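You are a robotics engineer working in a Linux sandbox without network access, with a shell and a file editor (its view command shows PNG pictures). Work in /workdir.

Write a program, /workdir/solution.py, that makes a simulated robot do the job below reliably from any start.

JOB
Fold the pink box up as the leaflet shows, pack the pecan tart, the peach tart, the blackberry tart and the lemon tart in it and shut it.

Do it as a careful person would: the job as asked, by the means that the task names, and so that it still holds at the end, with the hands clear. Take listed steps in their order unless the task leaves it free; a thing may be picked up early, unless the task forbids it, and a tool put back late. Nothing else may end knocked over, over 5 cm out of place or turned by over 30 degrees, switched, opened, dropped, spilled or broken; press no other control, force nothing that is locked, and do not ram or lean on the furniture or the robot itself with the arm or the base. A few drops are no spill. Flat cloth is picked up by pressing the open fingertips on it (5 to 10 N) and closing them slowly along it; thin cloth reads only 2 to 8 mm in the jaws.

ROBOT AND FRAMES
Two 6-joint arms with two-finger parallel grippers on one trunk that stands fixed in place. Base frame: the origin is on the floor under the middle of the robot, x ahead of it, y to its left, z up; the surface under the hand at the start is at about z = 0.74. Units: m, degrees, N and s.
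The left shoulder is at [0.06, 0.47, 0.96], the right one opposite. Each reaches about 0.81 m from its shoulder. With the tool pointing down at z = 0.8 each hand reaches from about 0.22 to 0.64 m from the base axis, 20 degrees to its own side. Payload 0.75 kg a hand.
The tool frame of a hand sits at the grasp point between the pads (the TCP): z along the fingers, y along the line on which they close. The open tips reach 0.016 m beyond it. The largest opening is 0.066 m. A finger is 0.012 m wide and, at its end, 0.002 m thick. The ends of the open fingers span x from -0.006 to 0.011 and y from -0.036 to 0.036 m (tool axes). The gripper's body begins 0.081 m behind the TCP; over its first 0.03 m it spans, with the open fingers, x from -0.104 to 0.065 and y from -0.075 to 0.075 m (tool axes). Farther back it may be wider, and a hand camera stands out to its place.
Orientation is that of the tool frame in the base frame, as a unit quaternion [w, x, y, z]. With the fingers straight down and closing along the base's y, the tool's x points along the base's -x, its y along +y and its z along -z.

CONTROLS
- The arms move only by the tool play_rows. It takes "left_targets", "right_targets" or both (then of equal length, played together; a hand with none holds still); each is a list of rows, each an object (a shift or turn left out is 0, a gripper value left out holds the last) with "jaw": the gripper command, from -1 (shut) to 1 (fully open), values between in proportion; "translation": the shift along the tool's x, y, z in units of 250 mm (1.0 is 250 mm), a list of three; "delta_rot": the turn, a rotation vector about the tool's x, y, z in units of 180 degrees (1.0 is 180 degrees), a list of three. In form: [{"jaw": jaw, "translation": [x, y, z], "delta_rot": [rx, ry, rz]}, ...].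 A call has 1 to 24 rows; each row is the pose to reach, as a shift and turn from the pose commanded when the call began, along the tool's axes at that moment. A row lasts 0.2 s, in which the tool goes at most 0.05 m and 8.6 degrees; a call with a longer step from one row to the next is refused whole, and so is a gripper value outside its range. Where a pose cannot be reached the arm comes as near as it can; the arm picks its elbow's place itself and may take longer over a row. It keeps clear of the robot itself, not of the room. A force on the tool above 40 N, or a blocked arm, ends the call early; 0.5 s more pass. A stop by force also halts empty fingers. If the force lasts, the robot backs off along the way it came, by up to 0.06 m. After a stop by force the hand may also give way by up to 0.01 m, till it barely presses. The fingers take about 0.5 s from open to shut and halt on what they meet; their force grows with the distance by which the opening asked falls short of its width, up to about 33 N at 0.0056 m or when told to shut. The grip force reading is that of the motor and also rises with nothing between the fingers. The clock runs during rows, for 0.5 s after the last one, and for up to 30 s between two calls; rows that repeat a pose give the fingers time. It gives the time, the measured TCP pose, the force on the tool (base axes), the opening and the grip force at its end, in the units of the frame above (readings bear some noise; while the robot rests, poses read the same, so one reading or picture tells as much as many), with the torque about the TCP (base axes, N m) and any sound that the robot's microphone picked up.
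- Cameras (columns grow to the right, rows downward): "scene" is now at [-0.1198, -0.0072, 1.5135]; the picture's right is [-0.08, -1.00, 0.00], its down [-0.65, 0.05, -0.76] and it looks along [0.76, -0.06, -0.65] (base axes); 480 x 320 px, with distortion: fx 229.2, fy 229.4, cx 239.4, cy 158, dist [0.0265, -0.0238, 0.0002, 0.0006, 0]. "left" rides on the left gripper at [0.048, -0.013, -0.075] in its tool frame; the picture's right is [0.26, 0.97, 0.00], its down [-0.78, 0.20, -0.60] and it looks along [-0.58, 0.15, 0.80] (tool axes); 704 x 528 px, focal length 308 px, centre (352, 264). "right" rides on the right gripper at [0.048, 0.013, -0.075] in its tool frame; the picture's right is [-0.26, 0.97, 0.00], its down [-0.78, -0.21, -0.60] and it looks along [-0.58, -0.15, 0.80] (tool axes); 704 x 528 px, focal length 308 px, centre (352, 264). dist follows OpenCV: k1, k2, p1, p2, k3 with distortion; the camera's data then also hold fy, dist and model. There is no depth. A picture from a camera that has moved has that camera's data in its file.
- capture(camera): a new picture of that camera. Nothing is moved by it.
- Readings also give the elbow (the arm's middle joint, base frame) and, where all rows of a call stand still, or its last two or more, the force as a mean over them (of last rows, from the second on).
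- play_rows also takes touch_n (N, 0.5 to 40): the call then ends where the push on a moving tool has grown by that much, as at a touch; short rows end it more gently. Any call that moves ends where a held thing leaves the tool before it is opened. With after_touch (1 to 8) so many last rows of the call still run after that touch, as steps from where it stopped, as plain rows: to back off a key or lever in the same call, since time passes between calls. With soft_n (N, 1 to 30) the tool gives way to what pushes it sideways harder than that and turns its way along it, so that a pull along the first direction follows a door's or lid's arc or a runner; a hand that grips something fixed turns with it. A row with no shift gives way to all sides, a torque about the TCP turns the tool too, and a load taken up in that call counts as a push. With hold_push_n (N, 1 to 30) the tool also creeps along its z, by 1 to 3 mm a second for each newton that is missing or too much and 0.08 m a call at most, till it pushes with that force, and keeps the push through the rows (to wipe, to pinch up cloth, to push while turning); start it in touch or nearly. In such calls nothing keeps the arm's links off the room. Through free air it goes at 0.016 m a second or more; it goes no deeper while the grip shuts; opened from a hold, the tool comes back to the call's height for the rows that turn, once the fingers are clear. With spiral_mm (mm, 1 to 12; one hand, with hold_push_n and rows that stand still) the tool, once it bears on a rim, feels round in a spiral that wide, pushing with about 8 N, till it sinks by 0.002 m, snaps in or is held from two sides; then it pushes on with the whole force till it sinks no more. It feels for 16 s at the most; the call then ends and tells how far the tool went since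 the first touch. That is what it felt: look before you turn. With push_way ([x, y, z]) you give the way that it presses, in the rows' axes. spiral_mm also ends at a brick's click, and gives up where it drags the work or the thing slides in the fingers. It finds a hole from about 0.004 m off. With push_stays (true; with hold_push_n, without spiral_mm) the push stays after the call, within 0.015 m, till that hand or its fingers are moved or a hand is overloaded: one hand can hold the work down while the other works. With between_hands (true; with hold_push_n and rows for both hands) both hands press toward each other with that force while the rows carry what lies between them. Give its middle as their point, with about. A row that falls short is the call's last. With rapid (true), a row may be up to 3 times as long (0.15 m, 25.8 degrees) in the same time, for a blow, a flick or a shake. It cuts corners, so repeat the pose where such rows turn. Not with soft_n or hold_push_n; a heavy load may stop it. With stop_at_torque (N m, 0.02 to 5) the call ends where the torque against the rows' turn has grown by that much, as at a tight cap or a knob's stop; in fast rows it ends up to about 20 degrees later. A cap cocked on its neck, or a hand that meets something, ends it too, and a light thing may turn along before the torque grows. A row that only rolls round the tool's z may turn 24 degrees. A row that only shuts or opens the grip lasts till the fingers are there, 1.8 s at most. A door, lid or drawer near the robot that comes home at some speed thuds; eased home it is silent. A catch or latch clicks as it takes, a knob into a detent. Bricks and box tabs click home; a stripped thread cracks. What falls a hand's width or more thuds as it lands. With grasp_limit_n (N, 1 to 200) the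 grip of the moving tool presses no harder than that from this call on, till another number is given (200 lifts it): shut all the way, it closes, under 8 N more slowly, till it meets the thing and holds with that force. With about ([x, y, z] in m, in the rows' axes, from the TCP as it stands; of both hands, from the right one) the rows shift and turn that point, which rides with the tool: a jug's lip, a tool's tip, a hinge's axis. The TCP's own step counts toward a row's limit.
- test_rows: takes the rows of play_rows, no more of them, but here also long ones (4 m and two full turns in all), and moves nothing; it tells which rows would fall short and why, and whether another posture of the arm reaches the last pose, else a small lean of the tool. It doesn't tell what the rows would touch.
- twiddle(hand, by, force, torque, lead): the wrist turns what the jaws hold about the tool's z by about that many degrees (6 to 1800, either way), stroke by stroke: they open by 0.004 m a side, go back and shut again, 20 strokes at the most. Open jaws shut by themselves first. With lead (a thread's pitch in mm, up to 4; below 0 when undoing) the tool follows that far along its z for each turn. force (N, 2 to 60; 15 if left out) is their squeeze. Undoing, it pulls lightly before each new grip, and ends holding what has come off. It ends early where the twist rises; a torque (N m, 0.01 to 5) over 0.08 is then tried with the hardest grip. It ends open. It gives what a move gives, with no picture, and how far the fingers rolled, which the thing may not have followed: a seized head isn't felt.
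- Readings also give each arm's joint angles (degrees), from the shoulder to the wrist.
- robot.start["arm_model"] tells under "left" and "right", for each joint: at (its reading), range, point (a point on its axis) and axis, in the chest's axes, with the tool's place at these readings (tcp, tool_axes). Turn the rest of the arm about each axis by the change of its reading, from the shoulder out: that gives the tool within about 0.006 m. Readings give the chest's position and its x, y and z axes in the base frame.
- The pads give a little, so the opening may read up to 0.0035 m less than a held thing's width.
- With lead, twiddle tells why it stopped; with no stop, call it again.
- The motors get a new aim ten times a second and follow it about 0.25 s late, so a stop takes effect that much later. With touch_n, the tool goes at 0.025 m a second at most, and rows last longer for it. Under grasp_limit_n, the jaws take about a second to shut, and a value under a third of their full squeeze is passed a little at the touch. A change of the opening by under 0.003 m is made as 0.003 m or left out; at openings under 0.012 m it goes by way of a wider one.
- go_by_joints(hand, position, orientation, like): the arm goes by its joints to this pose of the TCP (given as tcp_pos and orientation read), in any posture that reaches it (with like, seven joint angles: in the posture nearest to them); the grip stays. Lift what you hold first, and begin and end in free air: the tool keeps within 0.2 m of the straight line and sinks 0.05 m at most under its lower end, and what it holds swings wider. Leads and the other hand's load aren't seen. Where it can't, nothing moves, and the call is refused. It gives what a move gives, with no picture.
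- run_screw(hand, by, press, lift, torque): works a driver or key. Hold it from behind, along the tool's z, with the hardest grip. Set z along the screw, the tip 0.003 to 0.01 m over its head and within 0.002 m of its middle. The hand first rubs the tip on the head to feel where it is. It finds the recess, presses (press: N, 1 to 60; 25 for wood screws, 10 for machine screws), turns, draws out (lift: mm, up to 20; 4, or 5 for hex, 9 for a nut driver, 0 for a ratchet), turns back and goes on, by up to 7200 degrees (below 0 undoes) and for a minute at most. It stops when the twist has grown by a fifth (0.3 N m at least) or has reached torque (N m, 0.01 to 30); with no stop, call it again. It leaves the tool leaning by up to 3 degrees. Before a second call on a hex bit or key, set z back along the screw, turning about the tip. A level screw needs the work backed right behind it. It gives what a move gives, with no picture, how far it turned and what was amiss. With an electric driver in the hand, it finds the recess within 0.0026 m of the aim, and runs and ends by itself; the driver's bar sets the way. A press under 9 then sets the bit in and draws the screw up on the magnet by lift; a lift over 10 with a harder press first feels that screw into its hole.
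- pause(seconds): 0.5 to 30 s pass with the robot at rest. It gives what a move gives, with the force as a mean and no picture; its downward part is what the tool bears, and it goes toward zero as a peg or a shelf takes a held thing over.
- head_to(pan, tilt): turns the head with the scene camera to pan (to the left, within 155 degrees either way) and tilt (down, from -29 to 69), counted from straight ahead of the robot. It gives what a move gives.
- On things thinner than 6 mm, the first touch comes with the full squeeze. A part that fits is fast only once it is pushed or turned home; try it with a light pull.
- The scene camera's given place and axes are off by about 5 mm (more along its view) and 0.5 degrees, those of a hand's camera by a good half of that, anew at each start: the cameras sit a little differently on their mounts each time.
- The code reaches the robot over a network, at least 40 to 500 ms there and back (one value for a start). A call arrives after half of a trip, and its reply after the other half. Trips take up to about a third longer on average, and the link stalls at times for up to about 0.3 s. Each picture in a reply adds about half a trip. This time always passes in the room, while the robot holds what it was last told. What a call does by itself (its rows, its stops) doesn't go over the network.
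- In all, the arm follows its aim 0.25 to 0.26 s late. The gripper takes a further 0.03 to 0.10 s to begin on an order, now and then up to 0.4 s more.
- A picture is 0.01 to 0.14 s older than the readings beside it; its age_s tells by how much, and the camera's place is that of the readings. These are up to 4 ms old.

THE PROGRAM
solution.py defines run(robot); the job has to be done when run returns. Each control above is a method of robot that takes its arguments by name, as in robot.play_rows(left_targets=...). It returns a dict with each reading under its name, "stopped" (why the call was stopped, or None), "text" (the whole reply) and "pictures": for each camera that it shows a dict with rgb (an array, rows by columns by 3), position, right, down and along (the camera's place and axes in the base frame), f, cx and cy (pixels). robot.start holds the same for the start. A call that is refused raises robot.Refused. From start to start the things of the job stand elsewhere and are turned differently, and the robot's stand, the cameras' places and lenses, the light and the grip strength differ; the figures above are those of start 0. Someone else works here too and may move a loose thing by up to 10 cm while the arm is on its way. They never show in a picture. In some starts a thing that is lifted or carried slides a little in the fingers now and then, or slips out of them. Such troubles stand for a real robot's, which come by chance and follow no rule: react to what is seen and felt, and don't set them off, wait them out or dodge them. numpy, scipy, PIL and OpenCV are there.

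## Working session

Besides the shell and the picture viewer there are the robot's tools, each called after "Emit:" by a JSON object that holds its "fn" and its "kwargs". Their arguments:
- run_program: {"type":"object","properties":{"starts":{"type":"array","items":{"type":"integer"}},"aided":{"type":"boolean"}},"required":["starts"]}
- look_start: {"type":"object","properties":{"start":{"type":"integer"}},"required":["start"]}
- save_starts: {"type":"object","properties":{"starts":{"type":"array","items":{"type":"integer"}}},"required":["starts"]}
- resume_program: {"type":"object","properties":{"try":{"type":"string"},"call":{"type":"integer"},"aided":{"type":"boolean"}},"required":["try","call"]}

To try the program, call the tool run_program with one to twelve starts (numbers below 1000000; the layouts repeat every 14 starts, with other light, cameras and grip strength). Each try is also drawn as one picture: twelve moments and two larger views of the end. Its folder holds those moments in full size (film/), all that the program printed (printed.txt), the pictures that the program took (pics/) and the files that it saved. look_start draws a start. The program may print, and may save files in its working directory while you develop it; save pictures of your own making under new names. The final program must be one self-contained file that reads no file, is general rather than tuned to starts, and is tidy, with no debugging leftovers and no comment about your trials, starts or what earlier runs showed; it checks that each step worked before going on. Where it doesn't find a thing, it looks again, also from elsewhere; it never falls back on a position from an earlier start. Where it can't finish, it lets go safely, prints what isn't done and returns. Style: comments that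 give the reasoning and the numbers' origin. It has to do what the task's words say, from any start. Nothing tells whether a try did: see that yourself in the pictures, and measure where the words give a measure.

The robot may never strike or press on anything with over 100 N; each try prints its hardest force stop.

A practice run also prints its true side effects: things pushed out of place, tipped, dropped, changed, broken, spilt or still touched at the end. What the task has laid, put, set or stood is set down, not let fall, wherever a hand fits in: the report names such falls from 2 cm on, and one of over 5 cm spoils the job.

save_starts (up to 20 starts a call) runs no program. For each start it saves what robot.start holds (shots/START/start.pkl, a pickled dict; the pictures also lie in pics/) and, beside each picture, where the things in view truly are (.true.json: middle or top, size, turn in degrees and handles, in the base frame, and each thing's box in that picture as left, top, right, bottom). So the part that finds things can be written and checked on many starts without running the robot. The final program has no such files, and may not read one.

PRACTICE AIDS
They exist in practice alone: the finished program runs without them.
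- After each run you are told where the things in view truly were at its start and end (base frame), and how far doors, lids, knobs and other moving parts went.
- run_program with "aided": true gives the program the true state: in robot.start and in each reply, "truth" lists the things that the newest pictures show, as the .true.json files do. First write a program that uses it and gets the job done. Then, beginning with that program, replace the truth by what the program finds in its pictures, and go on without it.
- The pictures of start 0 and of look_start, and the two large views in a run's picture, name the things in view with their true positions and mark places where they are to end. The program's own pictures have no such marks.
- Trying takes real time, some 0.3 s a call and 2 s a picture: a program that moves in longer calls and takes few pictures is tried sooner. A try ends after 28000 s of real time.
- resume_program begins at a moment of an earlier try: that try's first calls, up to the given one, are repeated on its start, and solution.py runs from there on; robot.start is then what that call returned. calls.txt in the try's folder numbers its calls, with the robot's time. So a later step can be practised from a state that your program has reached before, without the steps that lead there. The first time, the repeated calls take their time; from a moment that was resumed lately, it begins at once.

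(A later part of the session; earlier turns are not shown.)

```bash
cd /workdir && cat p1_core.py p3_box.py
```

```text
import copy
import re
from contextlib import suppress
from itertools import product

import cv2
import numpy as np
from scipy.ndimage import map_coordinates
from scipy.optimize import least_squares
from scipy.spatial.transform import Rotation

MM = 0.001
TABLE = 0.74
X, Y, Z = np.eye(3)


class Trouble(Exception):
    """A step did not come off; the caller looks again and retries or gives up."""


class Stopped(Trouble):
    """The robot ended a move early: too much force, or the held thing left the fingers."""


# ---------------------------------------------------------------- geometry

def vec(*values):
    return np.array(values, float)


def unit(v):
    return v / np.linalg.norm(v)


def sin(degrees):
    return np.sin(np.radians(degrees))


def cos(degrees):
    return np.cos(np.radians(degrees))


def rot(rotvec):
    return cv2.Rodrigues(np.array(rotvec, float))[0]


def turn(axis, degrees):
    return rot(axis * np.radians(degrees))


def rotvec(R):
    return Rotation.from_matrix(R).as_rotvec()


def wrap(degrees):
    return (degrees + 180) % 360 - 180


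def hand_axes(fingers, closing):
    """Tool orientation from the way the fingers point and the line on which they close."""
    z = unit(fingers)
    y = unit(closing - z * (closing @ z))
    return np.stack([np.cross(y, z), y, z], 1)


# ---------------------------------------------------------------- the arm

# Link lengths are those of robot.start["arm_model"].
UPPER_ARM = vec(0.06, 0, 0.3)
FOREARM = 0.3
WRIST_TO_TCP = 0.1997
JOINTS = [0, 1, 3, 4, 5, 6]                    # the third of the seven readings is a dummy
Q_LOW = np.radians([-175, -104, 2, -175, -105, -175])
Q_HIGH = np.radians([175, 70, 178, 175, 126, 175])
# The joints are springs with dry friction, measured by coming to postures from both sides:
# each stops short of its command by BAND (rad, more under load) and hangs by SAG per N m of
# the links' weight. STIFFNESS (N m/rad) turns a wanted push into an overshoot of the command.
BAND = np.radians([0.16, 0.2, 0.38, 0.16, 0.19, 0.15])
BAND_PER_LOAD = np.radians([0, 0.082, 0, 0, 0, 0])
SAG = np.radians([0, 0.145, 0.135, 0.5, 0.3, 0])
STIFFNESS = vec(66, 280, 280, 20, 60, 20)
OPENING = 0.066
TIP = vec(0.0034, 0, 0.0167)                   # midway between the fingertips, from the TCP
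TIP_HALF = 0.005                               # half the width of a fingertip


# The hand's rail, its two cameras and the wrist, from the tip (mm): x range, half width, z range.
BLOCKS = [((-28, 22), 75, (-132, -98)), ((-107, -63), 22, (-172, -112)),
          ((42, 62), 24, (-107, -87)), ((-35, 35), 40, (-240, -150))]
HAND_BODY = MM * np.array([(x, y, z) for xs, side, zs in BLOCKS for x in xs
                           for y in np.linspace(-side, side, 2 + side // 25) for z in zs])


def finger_points(width, heights=(0, 0.02, 0.045, 0.07)):
    """Corners of the fingers, which widen by 0.3 a side and thicken by 0.36 per unit from the tip."""
    return np.array([(x * (TIP_HALF + 0.3 * h), y * (width / 2 + t), -h)
                     for h in heights for t in (0.07 * h, 0.002 + 0.36 * h) for x in (-1, 1) for y in (-1, 1)])


def hand_room(points, p, R, width=None):
    """How far the points are from the hand's body, and from its fingers if their opening is given."""
    x, y, z = ((points - p) @ R).T / MM
    gaps = [[x0 - x, x - x1, abs(y) - side, z0 - z, z - z1] for (x0, x1), side, (z0, z1) in BLOCKS]
    if width is not None:
        gaps.append([abs(x) - TIP_HALF / MM + 0.3 * z, abs(y) - width / 2 / MM - 2 + 0.36 * z, z, z, -100 - z])
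    return MM * np.max(gaps, axis=1).min(initial=1000)


def _about_y(a):
    return np.array([[np.cos(a), 0, np.sin(a)], [0, 1, 0], [-np.sin(a), 0, np.cos(a)]])


def _about_z(a):
    return np.array([[np.cos(a), -np.sin(a), 0], [np.sin(a), np.cos(a), 0], [0, 0, 1]])


class Arm:
    """Kinematics of one arm and what it was last told. Poses are those of the fingertips."""

    def __init__(self, name):
        self.name = name
        self.sign = -1.0 if name == "left" else 1.0
        self.shoulder = vec(0.06, -0.47 * self.sign, 0.96)
        self.zero = np.zeros(6)                # true joint angles less their readings
        self.trim = np.zeros(6)                # what settling has added to the command
        self.way = np.zeros(6)                 # -1 or 1: the way each joint last went
        self.q = None                          # true joint angles aimed at
        self.sent = None                       # TCP pose last commanded
        self.adrift = True                     # that pose is known to some millimetres only
        self.width = OPENING
        self.push = np.zeros(3)

    def chain(self, q):
        """Tip position, orientation, and each joint's axis and a point on it."""
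        waist = _about_z(self.sign * q[0])
        upper = waist @ _about_y(q[1])
        fore = upper @ _about_y(q[2])
        rolled = fore @ _about_z(self.sign * q[3])
        R = rolled @ _about_y(q[4]) @ _about_z(self.sign * q[5])
        elbow = self.shoulder + upper @ UPPER_ARM
        wrist = elbow + fore[:, 2] * FOREARM
        axes = [self.sign * Z, waist[:, 1], waist[:, 1], self.sign * fore[:, 2], rolled[:, 1],
                self.sign * R[:, 2]]
        points = [self.shoulder, self.shoulder, elbow, wrist, wrist, wrist]
        return wrist + R @ (TIP + WRIST_TO_TCP * Z), R, np.array(axes), np.array(points)

    def fk(self, q):
        return self.chain(q)[:2]

    def place_wrist(self, wrist):
        """The first three joint angles, elbow up; None when out of reach."""
        w = wrist - self.shoulder
        upper = np.linalg.norm(UPPER_ARM)
        c = (w @ w - upper ** 2 - FOREARM ** 2) / (2 * upper * FOREARM)
        if c > 0.9999:
            return None
        bend, crook = np.arccos(c), np.arctan2(UPPER_ARM[0], UPPER_ARM[2])
        pitch = (np.arctan2(np.hypot(w[0], w[1]), w[2]) - crook
                 - np.arctan2(FOREARM * np.sin(bend), upper + FOREARM * np.cos(bend)))
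        return vec(self.sign * np.arctan2(w[1], w[0]), pitch, bend + crook)

    def ik(self, p, R):
        """Joint angles with the wrist bent downward; None when out of reach."""
        q = self.place_wrist(p - R @ (TIP + WRIST_TO_TCP * Z))
        if q is None:
            return None
        M = (_about_z(self.sign * q[0]) @ _about_y(q[1] + q[2])).T @ R
        return np.r_[q, self.sign * np.arctan2(M[1, 2], M[0, 2]), np.arccos(np.clip(M[2, 2], -1, 1)),
                     self.sign * np.arctan2(M[2, 1], -M[2, 0])]

    def pose(self):
        return self.fk(self.q)

    def command(self, q, push):
        """The TCP pose to ask for so that the arm comes to rest at q, pushing with push."""
        self.way = np.clip(self.way + (q - self.q) / np.radians(0.1), -1, 1)
        self.q, self.push = q, push
        p, R, axes, points = self.chain(q)
        links = ((0.8, points[1:3].mean(0), 2), (0.75, points[2:4].mean(0), 3), (0.9, points[3] + 0.09 * R[:, 2], 6))
        load = sum(-9.81 * mass * np.cross(axes, centre - points)[:, 2] * (np.arange(6) < joints)
                   for mass, centre, joints in links)
        lead = (self.way * (BAND + BAND_PER_LOAD * abs(load)) - SAG * load + self.trim
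                + np.cross(axes, p - points) @ push / STIFFNESS)
        p, R = self.fk(q - self.zero + lead)
        return p - R @ TIP, R

    def outline(self, q):
        """Points that stand for the hand and the forearm in checks of clearance."""
        p, R, _, points = self.chain(q)
        return np.vstack([p + HAND_BODY @ R.T, p, p - 0.05 * R[:, 2], np.linspace(points[2], points[3], 5)])


class Way:
    """A waypoint: tip position, orientation, jaw opening and push; None keeps the last value."""

    def __init__(self, p=None, R=None, width=None, push=None):
        self.p, self.R, self.width, self.push = p, R, width, push


class Rig:
    """Moves the arms. All poses are true ones in the base frame."""

    def __init__(self, robot):
        self.robot = robot
        self.reply = robot.start
        self.clicks = 0
        self.left, self.right = self.arms = Arm("left"), Arm("right")
        self.room = lambda points: 1.0          # how far points are from the leaflet
        self.things = lambda: np.zeros((0, 3))  # points of all that stands on the table
        for arm in self.arms:
            self.resync(arm)

    def other(self, arm):
        return self.right if arm is self.left else self.left

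    def read_tcp(self, arm):
        w, x, y, z = self.reply[arm.name + "_orientation"]
        return np.array(self.reply[arm.name + "_tcp_pos"]), Rotation.from_quat([x, y, z, w]).as_matrix()

    def read_joints(self, arm):
        """From the pose, which is given more finely than the joint angles are."""
        p, R = self.read_tcp(arm)
        q = arm.ik(p + R @ TIP, R)
        return np.radians(self.reply[arm.name + "_joint angles"])[JOINTS] if q is None else q

    def where(self, arm):
        return arm.fk(self.read_joints(arm) + arm.zero)

    def gap(self, arm):
        return self.reply[arm.name + "_width"]

    def resync(self, arm, moving=False):
        """After a stop the measured pose is the commanded one, but a hand that moved gives way by 10 mm."""
        arm.q, arm.way, arm.adrift = self.read_joints(arm) + arm.zero, np.zeros(6), True
        p, R = self.read_tcp(arm)
        sag = arm.command(arm.q, np.zeros(3))[0] - p
        arm.sent = p + moving * sag * min(1, 0.01 / np.linalg.norm(sag)), R

    def anchor(self, arm):
        """Rows are relative, so fix the commanded pose by an absolute move where the arm stands."""
        p, R = arm.command(arm.q, np.zeros(3))
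        x, y, z, w = Rotation.from_matrix(R).as_quat()
        like = np.insert(np.degrees(arm.q - arm.zero), 2, 0)
        self.reply = self.robot.go_by_joints(hand=arm.name, position=list(p), orientation=[w, x, y, z],
                                             like=list(like))
        arm.sent, arm.adrift = (p, R), False

    # -- planning

    def margin(self, arm, poses, other=None, things=None):
        """The least room that the poses leave, in degrees at the joints and in mm round the hand."""
        worst, last = np.inf, None
        things = self.things() if things is None else things
        for p, R in poses:
            q = arm.ik(p, R)
            if q is None or (last is not None and abs(q - last)[[3, 5]].max() > 2.5):
                return -np.inf
            last = q
            read = q - arm.zero
            points = arm.outline(q)
            # The robot's own plate ends at x = 0.18 and its top is at z = 0.83.
            plate = np.maximum(points[:, 0] - 0.19, points[:, 2] - 0.86)
            room = min(plate.min(), self.room(points), points[:len(HAND_BODY), 2].min() - TABLE,
                       hand_room(things, p, R))
            if other is not None:
                room = min(room, np.linalg.norm(points[:, None] - other[None], axis=2).min() - 0.035)
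            # A shoulder degree is worth about three of the others; a wrist under 15 degrees is near singular.
            worst = min(worst, room / MM, np.degrees(min((read - Q_LOW).min(), 3 * (Q_HIGH - read)[1],
                                                         (Q_HIGH - read).min(), read[4] - 0.2, read[2] - 0.45)))
        return worst

    def choose(self, options, other=None, things=None, enough=12):
        """Of (cost, arm, poses, result) options the cheapest with room enough, else the roomiest."""
        best, best_score = None, -np.inf
        things = self.things() if things is None else things
        for cost, arm, poses, result in sorted(options, key=lambda option: option[0]):
            if enough - cost <= best_score:
                break
            room = self.margin(arm, poses, other, things)
            if room > 0 and min(room, enough) - cost > best_score:
                best, best_score = result, min(room, enough) - cost
        if best is None:
            raise Trouble("no way to reach the work")
        return best

    # -- moving

    def steps(self, arm, ways, step, turn_step):
        """The waypoints cut into rows of (joint angles, opening, push)."""
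        p0, R0 = arm.pose()
        width0, push0, rows = arm.width, arm.push, []
        for way in ways:
            p, R, width, push = (old if new is None else new for old, new in
                                 zip((p0, R0, width0, push0), (way.p, way.R, way.width, way.push)))
            spin = rotvec(R0.T @ R)
            count = 1 + int(max(np.linalg.norm(p - p0) / step, np.degrees(np.linalg.norm(spin)) / turn_step,
                                np.linalg.norm(push - push0) / 6) - 1e-6)
            for f in np.arange(1, count + 1) / count:
                q = arm.ik(p0 + f * (p - p0), R0 @ rot(f * spin))
                if q is None:
                    raise Trouble("a move leads out of reach")
                rows.append((q, width0 + f * (width - width0) if width * width0 else width,
                             push0 + f * (push - push0)))
            p0, R0, width0, push0 = p, R, width, push
        return rows

    @staticmethod
    def split(tracks):
        """Cuts rows that would step farther than a row may (0.05 m, 8.6 degrees)."""
        last = {arm: arm.sent for arm in tracks}
        result = {arm: [] for arm in tracks}
        for row in zip(*tracks.values()):
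            moves = [(arm, p - last[arm][0], rotvec(last[arm][1].T @ R), width)
                     for arm, (p, R, width) in zip(tracks, row)]
            count = 1 + int(max(max(np.linalg.norm(shift) / 0.047, np.linalg.norm(spin) / 0.143)
                                for _, shift, spin, _ in moves))
            for arm, shift, spin, width in moves:
                p0, R0 = last[arm]
                result[arm] += [(p0 + f * shift, R0 @ rot(f * spin), width)
                                for f in np.arange(1, count + 1) / count]
                last[arm] = result[arm][-1][:2]
        return result

    def play(self, plans, carrying=False, **options):
        """Plays rows of (joint angles, opening, push) for one arm or both."""
        count = max(len(rows) for rows in plans.values())
        tracks = {}
        for arm, rows in plans.items():
            tracks[arm] = [(*arm.command(q, push), width)
                           for q, width, push in rows + rows[-1:] * (count - len(rows))]
            arm.width = rows[-1][1]
        while all(tracks.values()):
            tracks, targets = self.split(tracks), {}
            for arm, track in tracks.items():
                p0, R0 = arm.sent
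                targets[arm.name + "_targets"] = [
                    {"translation": list(R0.T @ (p - p0) / 0.25), "delta_rot": list(rotvec(R0.T @ R) / np.pi),
                     "jaw": float(2 * width / OPENING - 1)} for p, R, width in track[:24]]
                arm.sent = track[:24][-1][:2]
            self.reply = self.robot.play_rows(**targets, **options)
            self.clicks += "".join(re.findall(r"heard:.*", self.reply["text"])).count("click")
            done, reason = 24, self.reply["stopped"]
            if reason:
                aims = {arm: (arm.q, arm.way, arm.push, arm.sent) for arm in self.arms}
                for arm in self.arms:
                    self.resync(arm, arm in tracks)
                # While folding, the robot takes card that slides off a pad for a load that was lost.
                row = re.search(r"row (\d+).*left the tool", reason)
                if carrying or not row:
                    raise Stopped("the arm was stopped: %s" % reason)
                done, count = max(int(row.group(1)) - 1, 1), len(next(iter(tracks.values())))
                for arm, (arm.q, arm.way, arm.push, sent) in aims.items():
                    tracks.setdefault(arm, [(*sent, arm.width)] * count)
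            tracks = {arm: track[done:] for arm, track in tracks.items()}

    def move(self, arm, *ways, step=0.02, turn_step=5, **options):
        self.play({arm: self.steps(arm, ways, step, turn_step)}, **options)

    def travel(self, arm, p, R, width=None, height=0.075, **options):
        """To a pose in free air: over all things on the table, with no part of the hand under height."""
        goal = arm.ik(p, R)
        if goal is None:
            raise Trouble("a pose is out of reach")
        if arm.adrift:
            self.anchor(arm)
        shares, things = np.linspace(0, 1, 121), self.things()
        wrists = np.linspace(*[arm.chain(q)[3][3] for q in (arm.q, goal)], len(shares))
        hands = np.linspace(arm.q[3:], goal[3:], len(shares))
        needs = []
        for wrist, hand in zip(wrists, hands):
            points = arm.outline(np.r_[arm.place_wrist(wrist), hand])
            over = np.linalg.norm(points[:, None, :2] - things[:, :2], axis=2) < 0.05
            needs.append(max(TABLE + height - points[:, 2].min(),
                             (over * (things[:, 2] + 0.015 - points[:, 2:])).max(initial=0)))
        # Rise ahead of need, and steeply at both ends. A raised wrist is drawn in to stay within reach.
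        lifts = np.minimum((needs - abs(shares[:, None] - shares)).max(1), 3 * np.minimum(shares, 1 - shares))
        path = []
        for wrist, hand, lift in zip(wrists - arm.shoulder, hands, lifts):
            reach = max(np.linalg.norm(wrist), 0.58)
            wrist = wrist + lift * Z
            path.append(np.r_[arm.place_wrist(arm.shoulder + wrist * min(1, reach / np.linalg.norm(wrist))), hand])
        poses = [arm.fk(q) for q in path]
        length = np.r_[0, np.cumsum([max(np.linalg.norm(b[0] - a[0]) / 0.03,
                                         np.linalg.norm(rotvec(a[1].T @ b[1])) / 0.095, 1e-6)
                                     for a, b in zip(poses, poses[1:])])]
        marks = np.linspace(0, length[-1], int(length[-1]) + 2)[1:]
        path = np.array(path)
        width = arm.width if width is None else width
        arm.trim = np.zeros(6)
        self.play({arm: [(vec(*(np.interp(m, length, column) for column in path.T)), width, np.zeros(3))
                         for m in marks]}, **options)

    def settle(self, arm, **options):
        """Works off what friction has left of the last move."""
        for _ in range(2):
            if np.linalg.norm(self.where(arm)[0] - arm.pose()[0]) < 0.0015:
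                return
            miss = np.clip(arm.q - arm.zero - self.read_joints(arm), -0.01, 0.01)
            off = abs(miss) > np.radians(0.08)
            arm.trim = arm.trim + 0.7 * miss * off
            arm.way = np.where(off, np.sign(miss), arm.way)
            self.move(arm, Way(), Way(), **options)

    def park(self, arm):
        """High over its own side of the table, out of the other arm's and the scene camera's way."""
        p = vec(0.33, -0.44 * arm.sign, 0.98)
        if np.linalg.norm(arm.pose()[0] - p) > 0.01:
            self.travel(arm, p, hand_axes(-Z, Y), OPENING, height=0.12)


# ---------------------------------------------------------------- the box

CARD = 0.003
WALL = 0.0512                                  # from a wall's crease to its top edge
# The blank, in mm, as measured from above. The origin is the middle of the floor and y runs
# toward the lid. Each panel: parent, and its outline, which starts with the crease and runs
# counterclockwise. A name that ends in "+" has a mirror image at negative x.
_BLANK = {
    "floor": (None, [(-76.7, -81.5), (76.7, -81.5), (76.7, 81.5), (-76.7, 81.5)]),
    "side+": ("floor", [(76.5, 78.5), (76.5, -78.5), (127.7, -78.5), (127.7, 78.5)]),
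    "front ear+": ("side+", [(125.8, -78.5), (79.7, -78.5), (79.7, -138), (115.5, -138), (125.8, -118)]),
    "back ear+": ("side+", [(79.5, 78.5), (125.8, 78.5), (125.8, 116.5), (115.5, 136.8), (79.5, 136.8)]),
    "front wall": ("floor", [(78, -81.5), (-78, -81.5), (-78, -132.7), (78, -132.7)]),
    "wall top": ("front wall", [(74, -132.7), (-74, -132.7), (-74, -139.3), (74, -139.3)]),
    "inner wall": ("wall top", [(72.7, -139.3), (-72.7, -139.3), (-72.7, -188.2), (-59.5, -188.2),
                                (-59, -191.2), (-26.5, -191.2), (-26, -188.2), (26, -188.2),
                                (26.5, -191.2), (59, -191.2), (59.5, -188.2), (72.7, -188.2)]),
    "back wall": ("floor", [(-76.6, 81.5), (76.6, 81.5), (76.6, 133), (-76.6, 133)]),
    "lid": ("back wall", [(-72.3, 133), (72.3, 133), (72.3, 285.5), (-72.3, 285.5)]),
    "wing+": ("lid", [(71.5, 278.8), (71.5, 138), (80, 140.5), (88, 145), (97.2, 155), (107.3, 170),
                      (115, 185.5), (115, 263)]),
    "flap": ("lid", [(-68, 285.5), (68, 285.5), (55.3, 328.3), (-55.3, 328.3)]),
}
PANELS = {}
for _name, (_parent, _outline) in _BLANK.items():
    _outline = np.array(_outline) * MM
    PANELS[_name] = _parent, _outline
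    if _name.endswith("+"):
        PANELS[_name.replace("+", "-")] = (_parent.replace("+", "-"),
                                           np.roll(_outline[::-1], 2, axis=0) * [-1, 1])
CREASES = [name for name in PANELS if name != "floor"]


class Box:
    """Where the box stands and how far each crease is folded, in degrees."""

    def __init__(self, x, y, yaw):
        self.x, self.y, self.yaw = x, y, yaw
        self.angle = dict.fromkeys(CREASES, 0.0)

    def copy(self, **changes):
        twin = Box(self.x, self.y, self.yaw)
        twin.angle = dict(self.angle)
        twin.__dict__.update(changes)
        return twin

    def folded(self, angles):
        return self.copy(angle={**self.angle, **angles})

    @property
    def axes(self):
        return turn(Z, self.yaw)

    def point(self, x, y, z):
        """A point given from the middle of the floor, with z from the table."""
        return vec(self.x, self.y, TABLE) + self.axes @ vec(x, y, z)

    def frames(self):
        """For each panel (R, t), which take the flat blank's mid-plane to the base frame."""
        frames = {"floor": (self.axes, self.point(0, 0, CARD / 2))}
        for name in CREASES:
            parent, outline = PANELS[name]
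            R, t = frames[parent]
            a, b = np.c_[outline[:2], [0, 0]]
            fold = turn(unit(b - a), self.angle[name])
            frames[name] = R @ fold, t + R @ (a - fold @ a)
        return frames

    def crease(self, name):
        """The crease's middle, and the ways outward, along it and inward-up, with the flap unfolded."""
        parent, outline = PANELS[name]
        R, t = self.frames()[parent]
        a, b = np.c_[outline[:2], [0, 0]]
        along = unit(b - a)
        return t + R @ (a + b) / 2, R @ np.cross(Z, along), R @ along, R[:, 2]

    def edge(self, name):
        """How far out from its crease, and how high over it, a flap ends."""
        angle, end = 0, np.zeros(2)
        for panel in (name, "inner wall") if name == "wall top" else (name,):
            angle += self.angle[panel]
            end += reach_of(panel) * vec(cos(angle), sin(angle))
        return end

    def corners(self):
        return np.vstack([t + PANELS[name][1] @ R[:, :2].T for name, (R, t) in self.frames().items()])

    def middle(self, name):
        R, t = self.frames()[name]
        return t + R @ np.r_[PANELS[name][1].mean(0), 0]


def reach_of(name):
    """How far a flap stands out from its crease, not counting tabs."""
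    outline = PANELS[name][1]
    along = unit(outline[1] - outline[0])
    return ((outline - outline[0]) @ [-along[1], along[0]]).max() - 0.003 * (name == "inner wall")
```

```bash
cd /workdir && sed -n 1,420p p6_steps.py
```

```text
# ---------------------------------------------------------------- folding

# At this tilt the outer fingertip grazes the table when the inner one is on the 3 mm card.
LEVEL = -2.4
SIDES, WINGS = ["side-", "side+"], ["wing+", "wing-"]
# Places for the floor's middle: where the left hand reaches all flaps, where both hands reach the
# box, and where the right hand reaches into all of it.
ONE_HAND, TWO_HANDS, PACKING = (0.43, 0.21), (0.43, 0.04), (0.42, -0.04)
RELEASE = 0.058                                # an opening that clears a tart's rim by 3.5 mm a side
RAISED = 40                                    # from here on a pad slides on a flap's edge
UPRIGHT = 86                                   # a side wall whose ears swing clear of the floor


# The stroke for the front wall: the inner fingertip's y and z (mm, box axes), the hand's lean
# toward the front (degrees) and the jaws' span (mm). It scoops up the inner wall's edge, goes
# round the front wall's crease and ends with the inner wall level over the box.
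FRONT_UP = [(-205, 40, 30, 0), (-198, 2, 30, 0), (-186, 2, 30, 0), (-185, 8, 30, 0), (-183, 16, 30, 0),
            (-179, 26, 30, 0), (-171, 36, 30, 0), (-158, 47, 30, 0), (-142, 61, 30, 0), (-124, 75, 30, 20),
            (-103, 83, 30, 45), (-81, 86, 30, 66), (-60, 83, 30, 66), (-43, 77, 30, 66), (-38, 67, 25, 66),
            (-37, 58, 20, 66), (-37, 52, 15, 64)]
# Then round the inner wall's crease, 41 mm from it, while the outer finger backs the front wall.
FRONT_DOWN = [(-34, 53, 10, 49), (-35, 43, 3, 48), (-38, 35, 0, 45), (-42, 28, -2, 41), (-47, 22, -4, 36),
              (-53, 17, -5, 30), (-57, 12, -5, 26)]


def set_angle(most):
    """Where a crease comes to rest after being bent to most degrees."""
    return max(0.6 * (most - 10), 0)


def bend_for(rest):
    return rest / 0.6 + 10


def leaning(way, lean, roll):
    """A hand whose body leans by lean degrees toward way; at roll 0 its fingers close along way."""
    return hand_axes(-sin(lean) * way - cos(lean) * Z, way) @ turn(Z, roll)


def against(point, normal, R, depth=0.0):
    """Where the tip is when the last depth of the shut fingers touches the plane through point."""
    return point - normal * (finger_points(0, (0, depth)) @ R.T @ normal).min()


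def backed(pose, distance):
    return pose[0] - distance * pose[1][:, 2], pose[1]


def distance(box, other):
    """How far the floor's corners lie apart in two places of the box."""
    return max(np.linalg.norm(box.point(x, y, 0) - other.point(x, y, 0)) for x, y in PANELS["floor"][1])


class Job:
    def __init__(self, robot):
        self.rig = Rig(robot)
        self.eyes = Eyes(self.rig)
        self.left, self.right = self.rig.arms

    @property
    def box(self):
        return self.eyes.box

    def expect(self, angles):
        self.eyes.box = self.box.folded(angles)

    def plan(self, arms, path, other=None, leans=range(-30, 31, 5)):
        """Picks arm, camera side and lean about the closing line for the poses path(twist)."""
        options = []
        for rank, arm in enumerate(arms):
            for flip in (0, 180):
                for lean in leans:
                    twist = turn(Z, flip) @ turn(Y, lean)
                    poses = path(twist)
                    q = arm.ik(*poses[0])
                    if q is not None:
                        cost = 0.2 * abs(lean) + 3 * rank + 0.3 * abs(q[5] - arm.q[5])
                        options.append((cost, arm, poses, (arm, twist)))
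        return self.rig.choose(options, other and other.outline(other.q))

    def pin(self, name, offset):
        """Where the inner fingertip stands so that the outer one clears the flap's edge by 4.5 mm."""
        middle, out, along, _ = self.box.crease(name)
        inset = min(OPENING - 0.0045 - self.box.edge(name)[0], reach_of(name) + 0.003 - 0.006 * ("side" in name))
        # A wing's straight edge lies 16 mm nearer to the lid's end than its crease's middle.
        middle = middle + 0.016 * ("wing" in name) * self.box.axes[:, 1]
        return middle + offset * along + CARD / 2 * Z - inset * out, out, inset

    @staticmethod
    def rocked(pin, out, twist, tilt, span, lift=0.0):
        """The pose with the inner fingertip on pin, and the outer one raised by rocking over it."""
        R = hand_axes(sin(tilt) * out - cos(tilt) * Z, out) @ twist
        corner = TIP_HALF * abs(R[2, 0])       # a hand that leans stands on a corner of its tip
        return pin + span / 2 * (cos(tilt) * out + sin(tilt) * Z) + (lift + corner) * Z, R

    def straddle(self, arms, name, offset, tilt):
        """Brings the open hand over a flap, with room to rock by tilt, and measures the flap from there."""
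        creases = carried_by(name) if name == "wall top" else [name]
        for _ in range(4):
            pin, out, _ = self.pin(name, offset)
            envelope = ((-3, OPENING, 0.07), (-3, OPENING), (tilt / 2, 0.055), (tilt, 0.05), (tilt, 0.035))
            arm, twist = self.plan(arms, lambda t: [self.rocked(pin, out, t, *step) for step in envelope])
            self.rig.park(self.rig.other(arm))
            self.rig.travel(arm, *self.rocked(pin, out, twist, -3, OPENING, 0.075), OPENING)
            if not self.eyes.glance(arm, creases):
                # A flap that stands upright shows edge-on from here, so it is measured from aside.
                self.eyes.look(arm, creases)
                creases = []
            elif np.linalg.norm(self.pin(name, offset)[0] - pin) < 0.025:
                return arm, twist
        raise Trouble("the %s keeps moving away" % name)

    def touch_down(self, arm, pin, out, twist, tilt, press, **options):
        rig = self.rig
        rig.move(arm, *[Way(*self.rocked(pin, out, twist, tilt, OPENING, lift)) for lift in (0.06, 0.006)],
                 **options)
        rig.settle(arm)
        rig.move(arm, Way(*self.rocked(pin, out, twist, tilt, OPENING)), Way(), Way(push=-press * Z), step=0.003)

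    def pinch(self, arm, twist, name, offset):
        """Raises a flap that lies flat, or nearly so.

        The inner fingertip presses the card down beside the crease, and the outer pad squeezes the
        flap's edge and takes it up by friction as the hand rocks over the inner tip.
        """
        rig = self.rig
        pin, out, inset = self.pin(name, offset)
        length, rise = np.linalg.norm(self.box.edge(name)), self.box.edge(name)[1]
        # The inner tip slides under about 0.6 of the press. So the squeeze is light, and the arm
        # adds to it on the outer pad's side. A raised flap needs less, as the squeeze lifts it too.
        flat = rise < 0.006
        squeeze, push = 8 if flat else 6, -19 * Z - 4 * out
        self.touch_down(arm, pin, out, twist, LEVEL if flat else 0, 19, grasp_limit_n=squeeze)
        reached, tilt = 0, 0
        with suppress(Stopped):
            # Rock slowly at first: the outer tip can slide up to the edge only once the table
            # bears little of it, and must be there before it has risen by the card's thickness.
            rig.move(arm, *[Way(*self.rocked(pin, out, twist, lead, OPENING - 0.0045), 0, push)
                            for lead in np.r_[[LEVEL] * 5, np.linspace(LEVEL, 0, 12)] * flat])
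            self.note("pinch", arm)
            for goal in (10, 20, 31, 42):
                span = rig.gap(arm)
                if span < 0.5 * length:                        # the edge has slid on the pad, or off it
                    break
                # Rock about the inner tip where it now is.
                pin = pin + out * (out @ (rig.where(arm)[0] - pin) - span / 2 * cos(tilt))
                rig.move(arm, *[Way(*self.rocked(pin, out, twist, lead, span - 0.0002 * (lead - tilt)))
                                for lead in np.linspace(tilt, goal, 5)[1:]],
                         grasp_limit_n=float(max(4, squeeze - goal / 14)))
                self.note("t%d" % goal, arm)
                tilt, reached = goal, np.degrees(np.arcsin(rise / length)) + 1.2 * tilt
            # A crease takes its set slowly. The jaws stay as they are meanwhile.
            rig.move(arm, *[Way(width=max(rig.gap(arm) - 0.001, 0.001))] * (8 if reached > 30 else 1), Way(push=0 * Z))
        p, R = rig.where(arm)
        closing = R[:, 1] * np.sign(R[:, 1] @ out)
        # The outer tip goes beyond the flap's edge, so that the flap springs back without moving the box.
        clear = p + (OPENING - rig.gap(arm)) / 2 * closing + 0.004 * Z + (inset - 0.005) * out
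        rig.move(arm, Way(clear, R, OPENING), Way(), Way(), Way(clear - 0.07 * R[:, 2]), grasp_limit_n=200)
        self.expect({name: max(self.box.angle[name], set_angle(reached))})

    def rake(self, arm, twist, name, most, limit):
        """Bends a raised flap over to most degrees, or as far toward that as the jaws' span allows.

        The inner fingertip pins the card, and the outer one goes over the crease on an arc: high
        enough for a good lever, and well below the flap's edge.
        """
        rig = self.rig
        pin, out, inset = self.pin(name, 0)
        length = reach_of(name)
        ways = []
        for fold in np.r_[np.arange(30, most, 8.0), most] - 3:     # the card's thickness adds 3 degrees
            radius = min(length - 0.014, np.sqrt(OPENING ** 2 - (inset * sin(fold)) ** 2) - inset * cos(fold),
                         inset * sin(limit) / max(sin(fold - limit), 0.1))
            tip = vec(inset + radius * cos(fold), radius * sin(fold))
            tilt, span = np.degrees(np.arctan2(tip[1], tip[0])), min(np.linalg.norm(tip), OPENING)
            # The flap's edge must stay 2 mm short of the inner pad.
            if inset * cos(tilt) + length * cos(fold + 3 - tilt) < 0.002:
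                break
            ways.append(Way(*self.rocked(pin, out, twist, tilt, span), span))
            reached = fold + 3
        self.touch_down(arm, pin, out, twist, 0, 14)
        rig.move(arm, *ways, *[Way()] * 10, step=0.005)
        self.note("most %d inset %d" % (reached, inset * 1000), arm)
        rig.move(arm, *ways[::-1], Way(*self.rocked(pin, out, twist, 0, OPENING), OPENING), Way(push=0 * Z),
                 Way(*self.rocked(pin, out, twist, 0, OPENING, 0.07)), step=0.01)
        self.expect({name: max(self.box.angle[name], set_angle(reached))})
        if reached > 140:
            # From 135 degrees on, a side's ears bear on the card beside it and bend back.
            self.expect(dict.fromkeys(carried_by(name)[1:], -10.0))

    def prise(self, arms, name):
        """Creases a flap that lies on the table until it stays up far enough to be raked."""
        for offset in (0, 0.015, -0.015) * 4:
            if self.box.angle[name] < RAISED + 5:
                arm, twist = self.straddle(arms, name, offset, 42)
            if self.box.angle[name] > RAISED:
                return
            self.pinch(arm, twist, name, offset)
            self.expect({name: min(self.box.angle[name], RAISED)})
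        raise Trouble("the %s doesn't come up" % name)

    def stand_up(self, arms, name, goal):
        """Bends a raised flap over until it stays within 5 degrees of goal."""
        extra = 0
        for _ in range(5):
            # Tilted further, the gripper's rail would meet the opposite side wall or wing.
            limit = 28 if name in SIDES else 32
            arm, twist = self.straddle(arms, name, 0, limit)
            before = self.box.angle[name]
            self.rake(arm, twist, name, min(bend_for(goal) + extra, 175), limit)
            self.eyes.look(arm, [name])
            if self.box.angle[name] > goal - 5:
                return
            if before > goal - 25:
                extra += (goal - self.box.angle[name]) / 0.6
        raise Trouble("the %s doesn't stay up" % name)

    # -- moving the box

    def approach(self, arm, pose, width):
        """Travels to a pose over the box, and makes sure that nobody has moved the box meanwhile."""
        before = self.box
        self.rig.travel(arm, *pose, width)
        if not self.eyes.glance(arm):
            self.eyes.look(arm)
            self.rig.travel(arm, *pose, width)
        if distance(before, self.box) > 0.012:
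            raise Trouble("the box was moved")

    def route(self, x, y, yaw):
        """Places on the way to a goal, each shifted as far as needed to keep the box off other things."""
        box, stages = self.box, []
        for f in np.linspace(0, 1, 5 + int(abs(yaw - box.yaw) / 10))[1:]:
            stage = box.copy(x=box.x + f * (x - box.x), y=box.y + f * (y - box.y), yaw=box.yaw + f * (yaw - box.yaw))
            # A lid that swings toward the robot must stay short of its trunk.
            stage.x += max(0.13 - stage.corners()[:, 0].min(), 0)
            while self.eyes.tray_room(stage.corners()) < 0.025 * f:
                stage.y += 0.003
            while self.eyes.leaflet_room(stage.corners()) < 0.015:
                stage.x -= 0.003
            stages.append(stage)
        return stages

    def drag(self, arm, x, y):
        """Slides the flat blank under two fingertips, which grip it better than the table does."""
        rig = self.rig
        rig.park(rig.other(arm))
        for _ in range(4):
            stages = self.route(x, y, self.box.yaw)
            if distance(self.box, stages[-1]) < 0.025:
                return
            # The fingers stand on the blank's middle of mass, so that it doesn't turn.
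            spots = [stage.point(0, 0.06, CARD) for stage in (self.box, *stages)]
            across = np.cross(Z, unit(spots[0] - arm.shoulder))

            def path(twist):
                R = hand_axes(-Z, across) @ twist
                return [(against(spot, Z, R), R) for spot in (spots[0] + 0.07 * Z, *spots, spots[-1] + 0.07 * Z)]

            above, first, *slide, clear = path(self.plan([arm], path)[1])
            self.approach(arm, above, OPENING)
            rig.move(arm, Way(first[0] + 0.005 * Z), Way(*first), Way(push=-14 * Z), Way(), step=0.012)
            rig.move(arm, *[Way(*pose) for pose in slide], Way(), Way(push=0 * Z), Way(*clear), step=0.012)
            self.eyes.box = stages[-1]
            self.eyes.follow(arm)
        raise Trouble("the blank doesn't slide")

    def grip_poses(self, box, name, offset, twist, angle=UPRIGHT):
        """The hand on a side wall that stands upright, 20 mm below its top edge."""
        R, t = box.folded({name: angle}).frames()[name]
        side = X if name == "side+" else -X
        return t + R @ (0.108 * side + offset * Y), R @ hand_axes(-side, Z) @ twist

    def grip(self, arm, pose, held=False):
        """Takes hold of a side wall; held says that the other hand has the box already."""
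        rig = self.rig
        if held:
            rig.travel(arm, *backed(pose, 0.06), 0.05)
        else:
            self.approach(arm, backed(pose, 0.06), 0.05)
        rig.move(arm, Way(*pose), Way())
        rig.settle(arm)
        rig.move(arm, Way(width=0.012), Way(), Way(width=0), *[Way()] * 3, grasp_limit_n=200)
        self.note("grip", arm)
        if not 0.0005 < rig.gap(arm) < 0.006:
            raise Trouble("the side wall was not between the fingers")

    def let_go(self, arm):
        """Takes the push off a hand, opens it a little and draws it back."""
        width = min(self.rig.gap(arm) + 0.026, OPENING)
        self.rig.move(arm, Way(push=0 * Z), Way(), Way(width=width), Way(), Way(), Way(*backed(arm.pose(), 0.07)),
                      grasp_limit_n=200)

    def plan_carry(self, stages):
        """The arm and its poses for as many of the stages as one grip on a side wall allows."""
        things, others = self.eyes.things(), self.eyes.things(box=False)
        for count in sorted({len(stages), min(len(stages), 10), min(len(stages), 5)}, reverse=True):
            options = []
            for name, arm, flip, lean, offset in product(SIDES, self.rig.arms, (0, 180), range(-30, 31, 10),
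                                                         (-0.04, 0, 0.04)):
                twist = turn(Z, flip) @ turn(Y, lean)
                poses = [self.grip_poses(stage, name, offset, twist) for stage in (self.box, *stages[:count])]
                if hand_room(things, *poses[0]) > 0.015:
                    options.append((0.2 * abs(lean) + 50 * abs(offset), arm,
                                    [backed(poses[0], 0.06), *poses, backed(poses[-1], 0.07)], (arm, poses)))
            with suppress(Trouble):
                return self.rig.choose(options, things=others)
        raise Trouble("no way to take hold of the box")

    def carry(self, x, y, within=0.012):
        """Slides the box by a side wall to a new place, with its lid toward the left."""
        rig = self.rig
        for _ in range(6):
            # The lid swings round on the robot's side: the leaflet stands on the other.
            self.eyes.box = self.box.copy(yaw=(self.box.yaw + 90) % 360 - 90)
            stages = self.route(x, y, 0)
            if distance(self.box, stages[-1]) < within:
                return
            arm, poses = self.plan_carry(stages)
            rig.park(rig.other(arm))
            self.grip(arm, poses[0])
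            rig.move(arm, *[Way(*pose) for pose in poses[1:]], Way(), step=0.012, turn_step=4)
            self.note("carried", arm)
            self.let_go(arm)
            self.eyes.box = stages[len(poses) - 2]
            self.eyes.follow(arm, SIDES)
        raise Trouble("the box doesn't get to its place")

    def hold_side(self, arm, name, angle=UPRIGHT, offset=0.04, held=False):
        """Holds a side wall upright and presses the box down by it; the hand leans toward the lid."""
        options, back, other = [], self.box.axes @ Y, self.rig.other(arm)
        for flip, lean in product((0, 180), range(-40, 41, 5)):
            pose = self.grip_poses(self.box, name, offset, turn(Z, flip) @ turn(Y, lean), angle)
            cost = 0.2 * abs(np.degrees(np.arcsin(-pose[1][:, 2] @ back)) - 30) + 3 * pose[1][:, 0] @ back
            options.append((cost, arm, [backed(pose, 0.06), pose], pose))
        self.grip(arm, self.rig.choose(options, other.outline(other.q)), held)
        self.rig.move(arm, Way(push=-10 * Z))

    # -- folding with one hand while the other holds the box

    def press(self, arm, point, force):
        """Presses down on a point with the shut fingertips, which lie across the box."""
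        def path(twist):
            R = hand_axes(-Z, self.box.axes @ X) @ twist
            return [(against(point + lift * Z, Z, R), R) for lift in (0.09, 0.005, 0)]

        above, near, down = path(self.plan([arm], path, self.rig.other(arm))[1])
        self.rig.travel(arm, *above, 0)
        self.rig.move(arm, Way(*near), Way(), step=0.012)
        self.rig.settle(arm)
        self.rig.move(arm, Way(*down), Way(push=-force * Z), *[Way()] * 5, Way(push=0 * Z), Way(*above))

    def sweep(self, arm, name, most):
        """Pushes an ear or a side round to most degrees with shut fingers, and lets it come back."""
        rig, other = self.rig, self.rig.other(arm)
        start = self.box.angle[name]
        frames = [self.box.folded({name: angle}).frames()[name]
                  for angle in np.r_[np.arange(start - 18, most, 9.0), most]]
        # On the outer face, 16 mm under the top edge; on an ear, 36 mm from its crease.
        spot = vec(0.110 if "+" in name else -0.110,
                   0.1145 if "back" in name else -0.1145 if "front" in name else -0.05, -CARD / 2)
        inward = unit((arm.shoulder - self.box.middle(name)) * vec(1, 1, 0))
        options = []
        for lean, heading, roll in product(range(0, 36, 5), (0, -30, 30), range(0, 360, 45)):
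            R = leaning(turn(Z, heading) @ inward, lean, roll)
            arc = [(against(t + F @ spot, -F[:, 2], R, 0.016), R) for F, t in frames]
            poses = [(arc[0][0] + 0.05 * Z, R), *arc]
            options.append((0.3 * lean + 0.02 * abs(heading), arm, poses[::3] + poses[-1:], poses))
        poses = rig.choose(options, other.outline(other.q))
        rig.travel(arm, *poses[0], 0)
        rig.move(arm, *[Way(*pose) for pose in poses[1:]], *[Way()] * 10)
        self.note("sweep %s %d" % (name, most), arm)
        back = poses[:0:-1][:9]
        rig.move(arm, *[Way(*pose) for pose in back], Way(back[-1][0] + 0.05 * Z))
        self.expect({name: max(start, set_angle(most))})

    def turn_in_ear(self, arm, name, goal):
        extra = 0
        for _ in range(4):
            self.sweep(arm, name, min(bend_for(goal) + extra, 165))
            self.eyes.look(arm, [name, PANELS[name][0]])
            if self.box.angle[name] > goal - 8:
                return
            extra += min((goal - self.box.angle[name]) / 0.6, 15)
        raise Trouble("the %s doesn't stay in" % name)

    def roll_front(self, worker, holder):
        """Raises the front wall, rolls the inner wall over the ears and clicks its tabs in.

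        The ears fit under the wall top only with the sides upright, and the sides spring back
        to 85 degrees. So the holder keeps one side up until the wall top has caught its ear,
        and then goes over to the other side.
        """
        rig, box = self.rig, self.box
        front = box.axes @ -Y

        def way(twist, y, z, lean, span, push=None):
            R = leaning(front, lean, 0)
            tip = box.point(0, y * MM, z * MM) + span * MM / 2 * R[:, 1]
            return Way(tip + TIP_HALF * abs((R @ twist)[2, 0]) * Z, R @ twist, span * MM, push)

        def poses(twist):
            return [(w.p, w.R) for w in (way(twist, *row) for row in FRONT_UP + FRONT_DOWN)]

        twist = self.plan([worker], poses)[1]
        rig.park(worker)
        self.hold_side(holder, "side+", 91)
        rig.travel(worker, *poses(twist)[0], 0)
        rig.move(worker, *[way(twist, *row, -1.5 * front * (-150 < row[0] < -60)) for row in FRONT_UP[1:]], step=0.006)
        self.note("level", worker)
        self.let_go(holder)
        self.hold_side(holder, "side-", 91, 0.055, held=True)       # far back, clear of the worker's rail
        self.note("level", worker)
        for row in FRONT_DOWN:
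            # Jaws that close during a move make the robot think that it lost a load.
            rig.move(worker, Way(width=row[3] * MM))
            rig.move(worker, way(twist, *row, -4 * Z), step=0.004)
            self.note("down %s" % (row,), worker)
```

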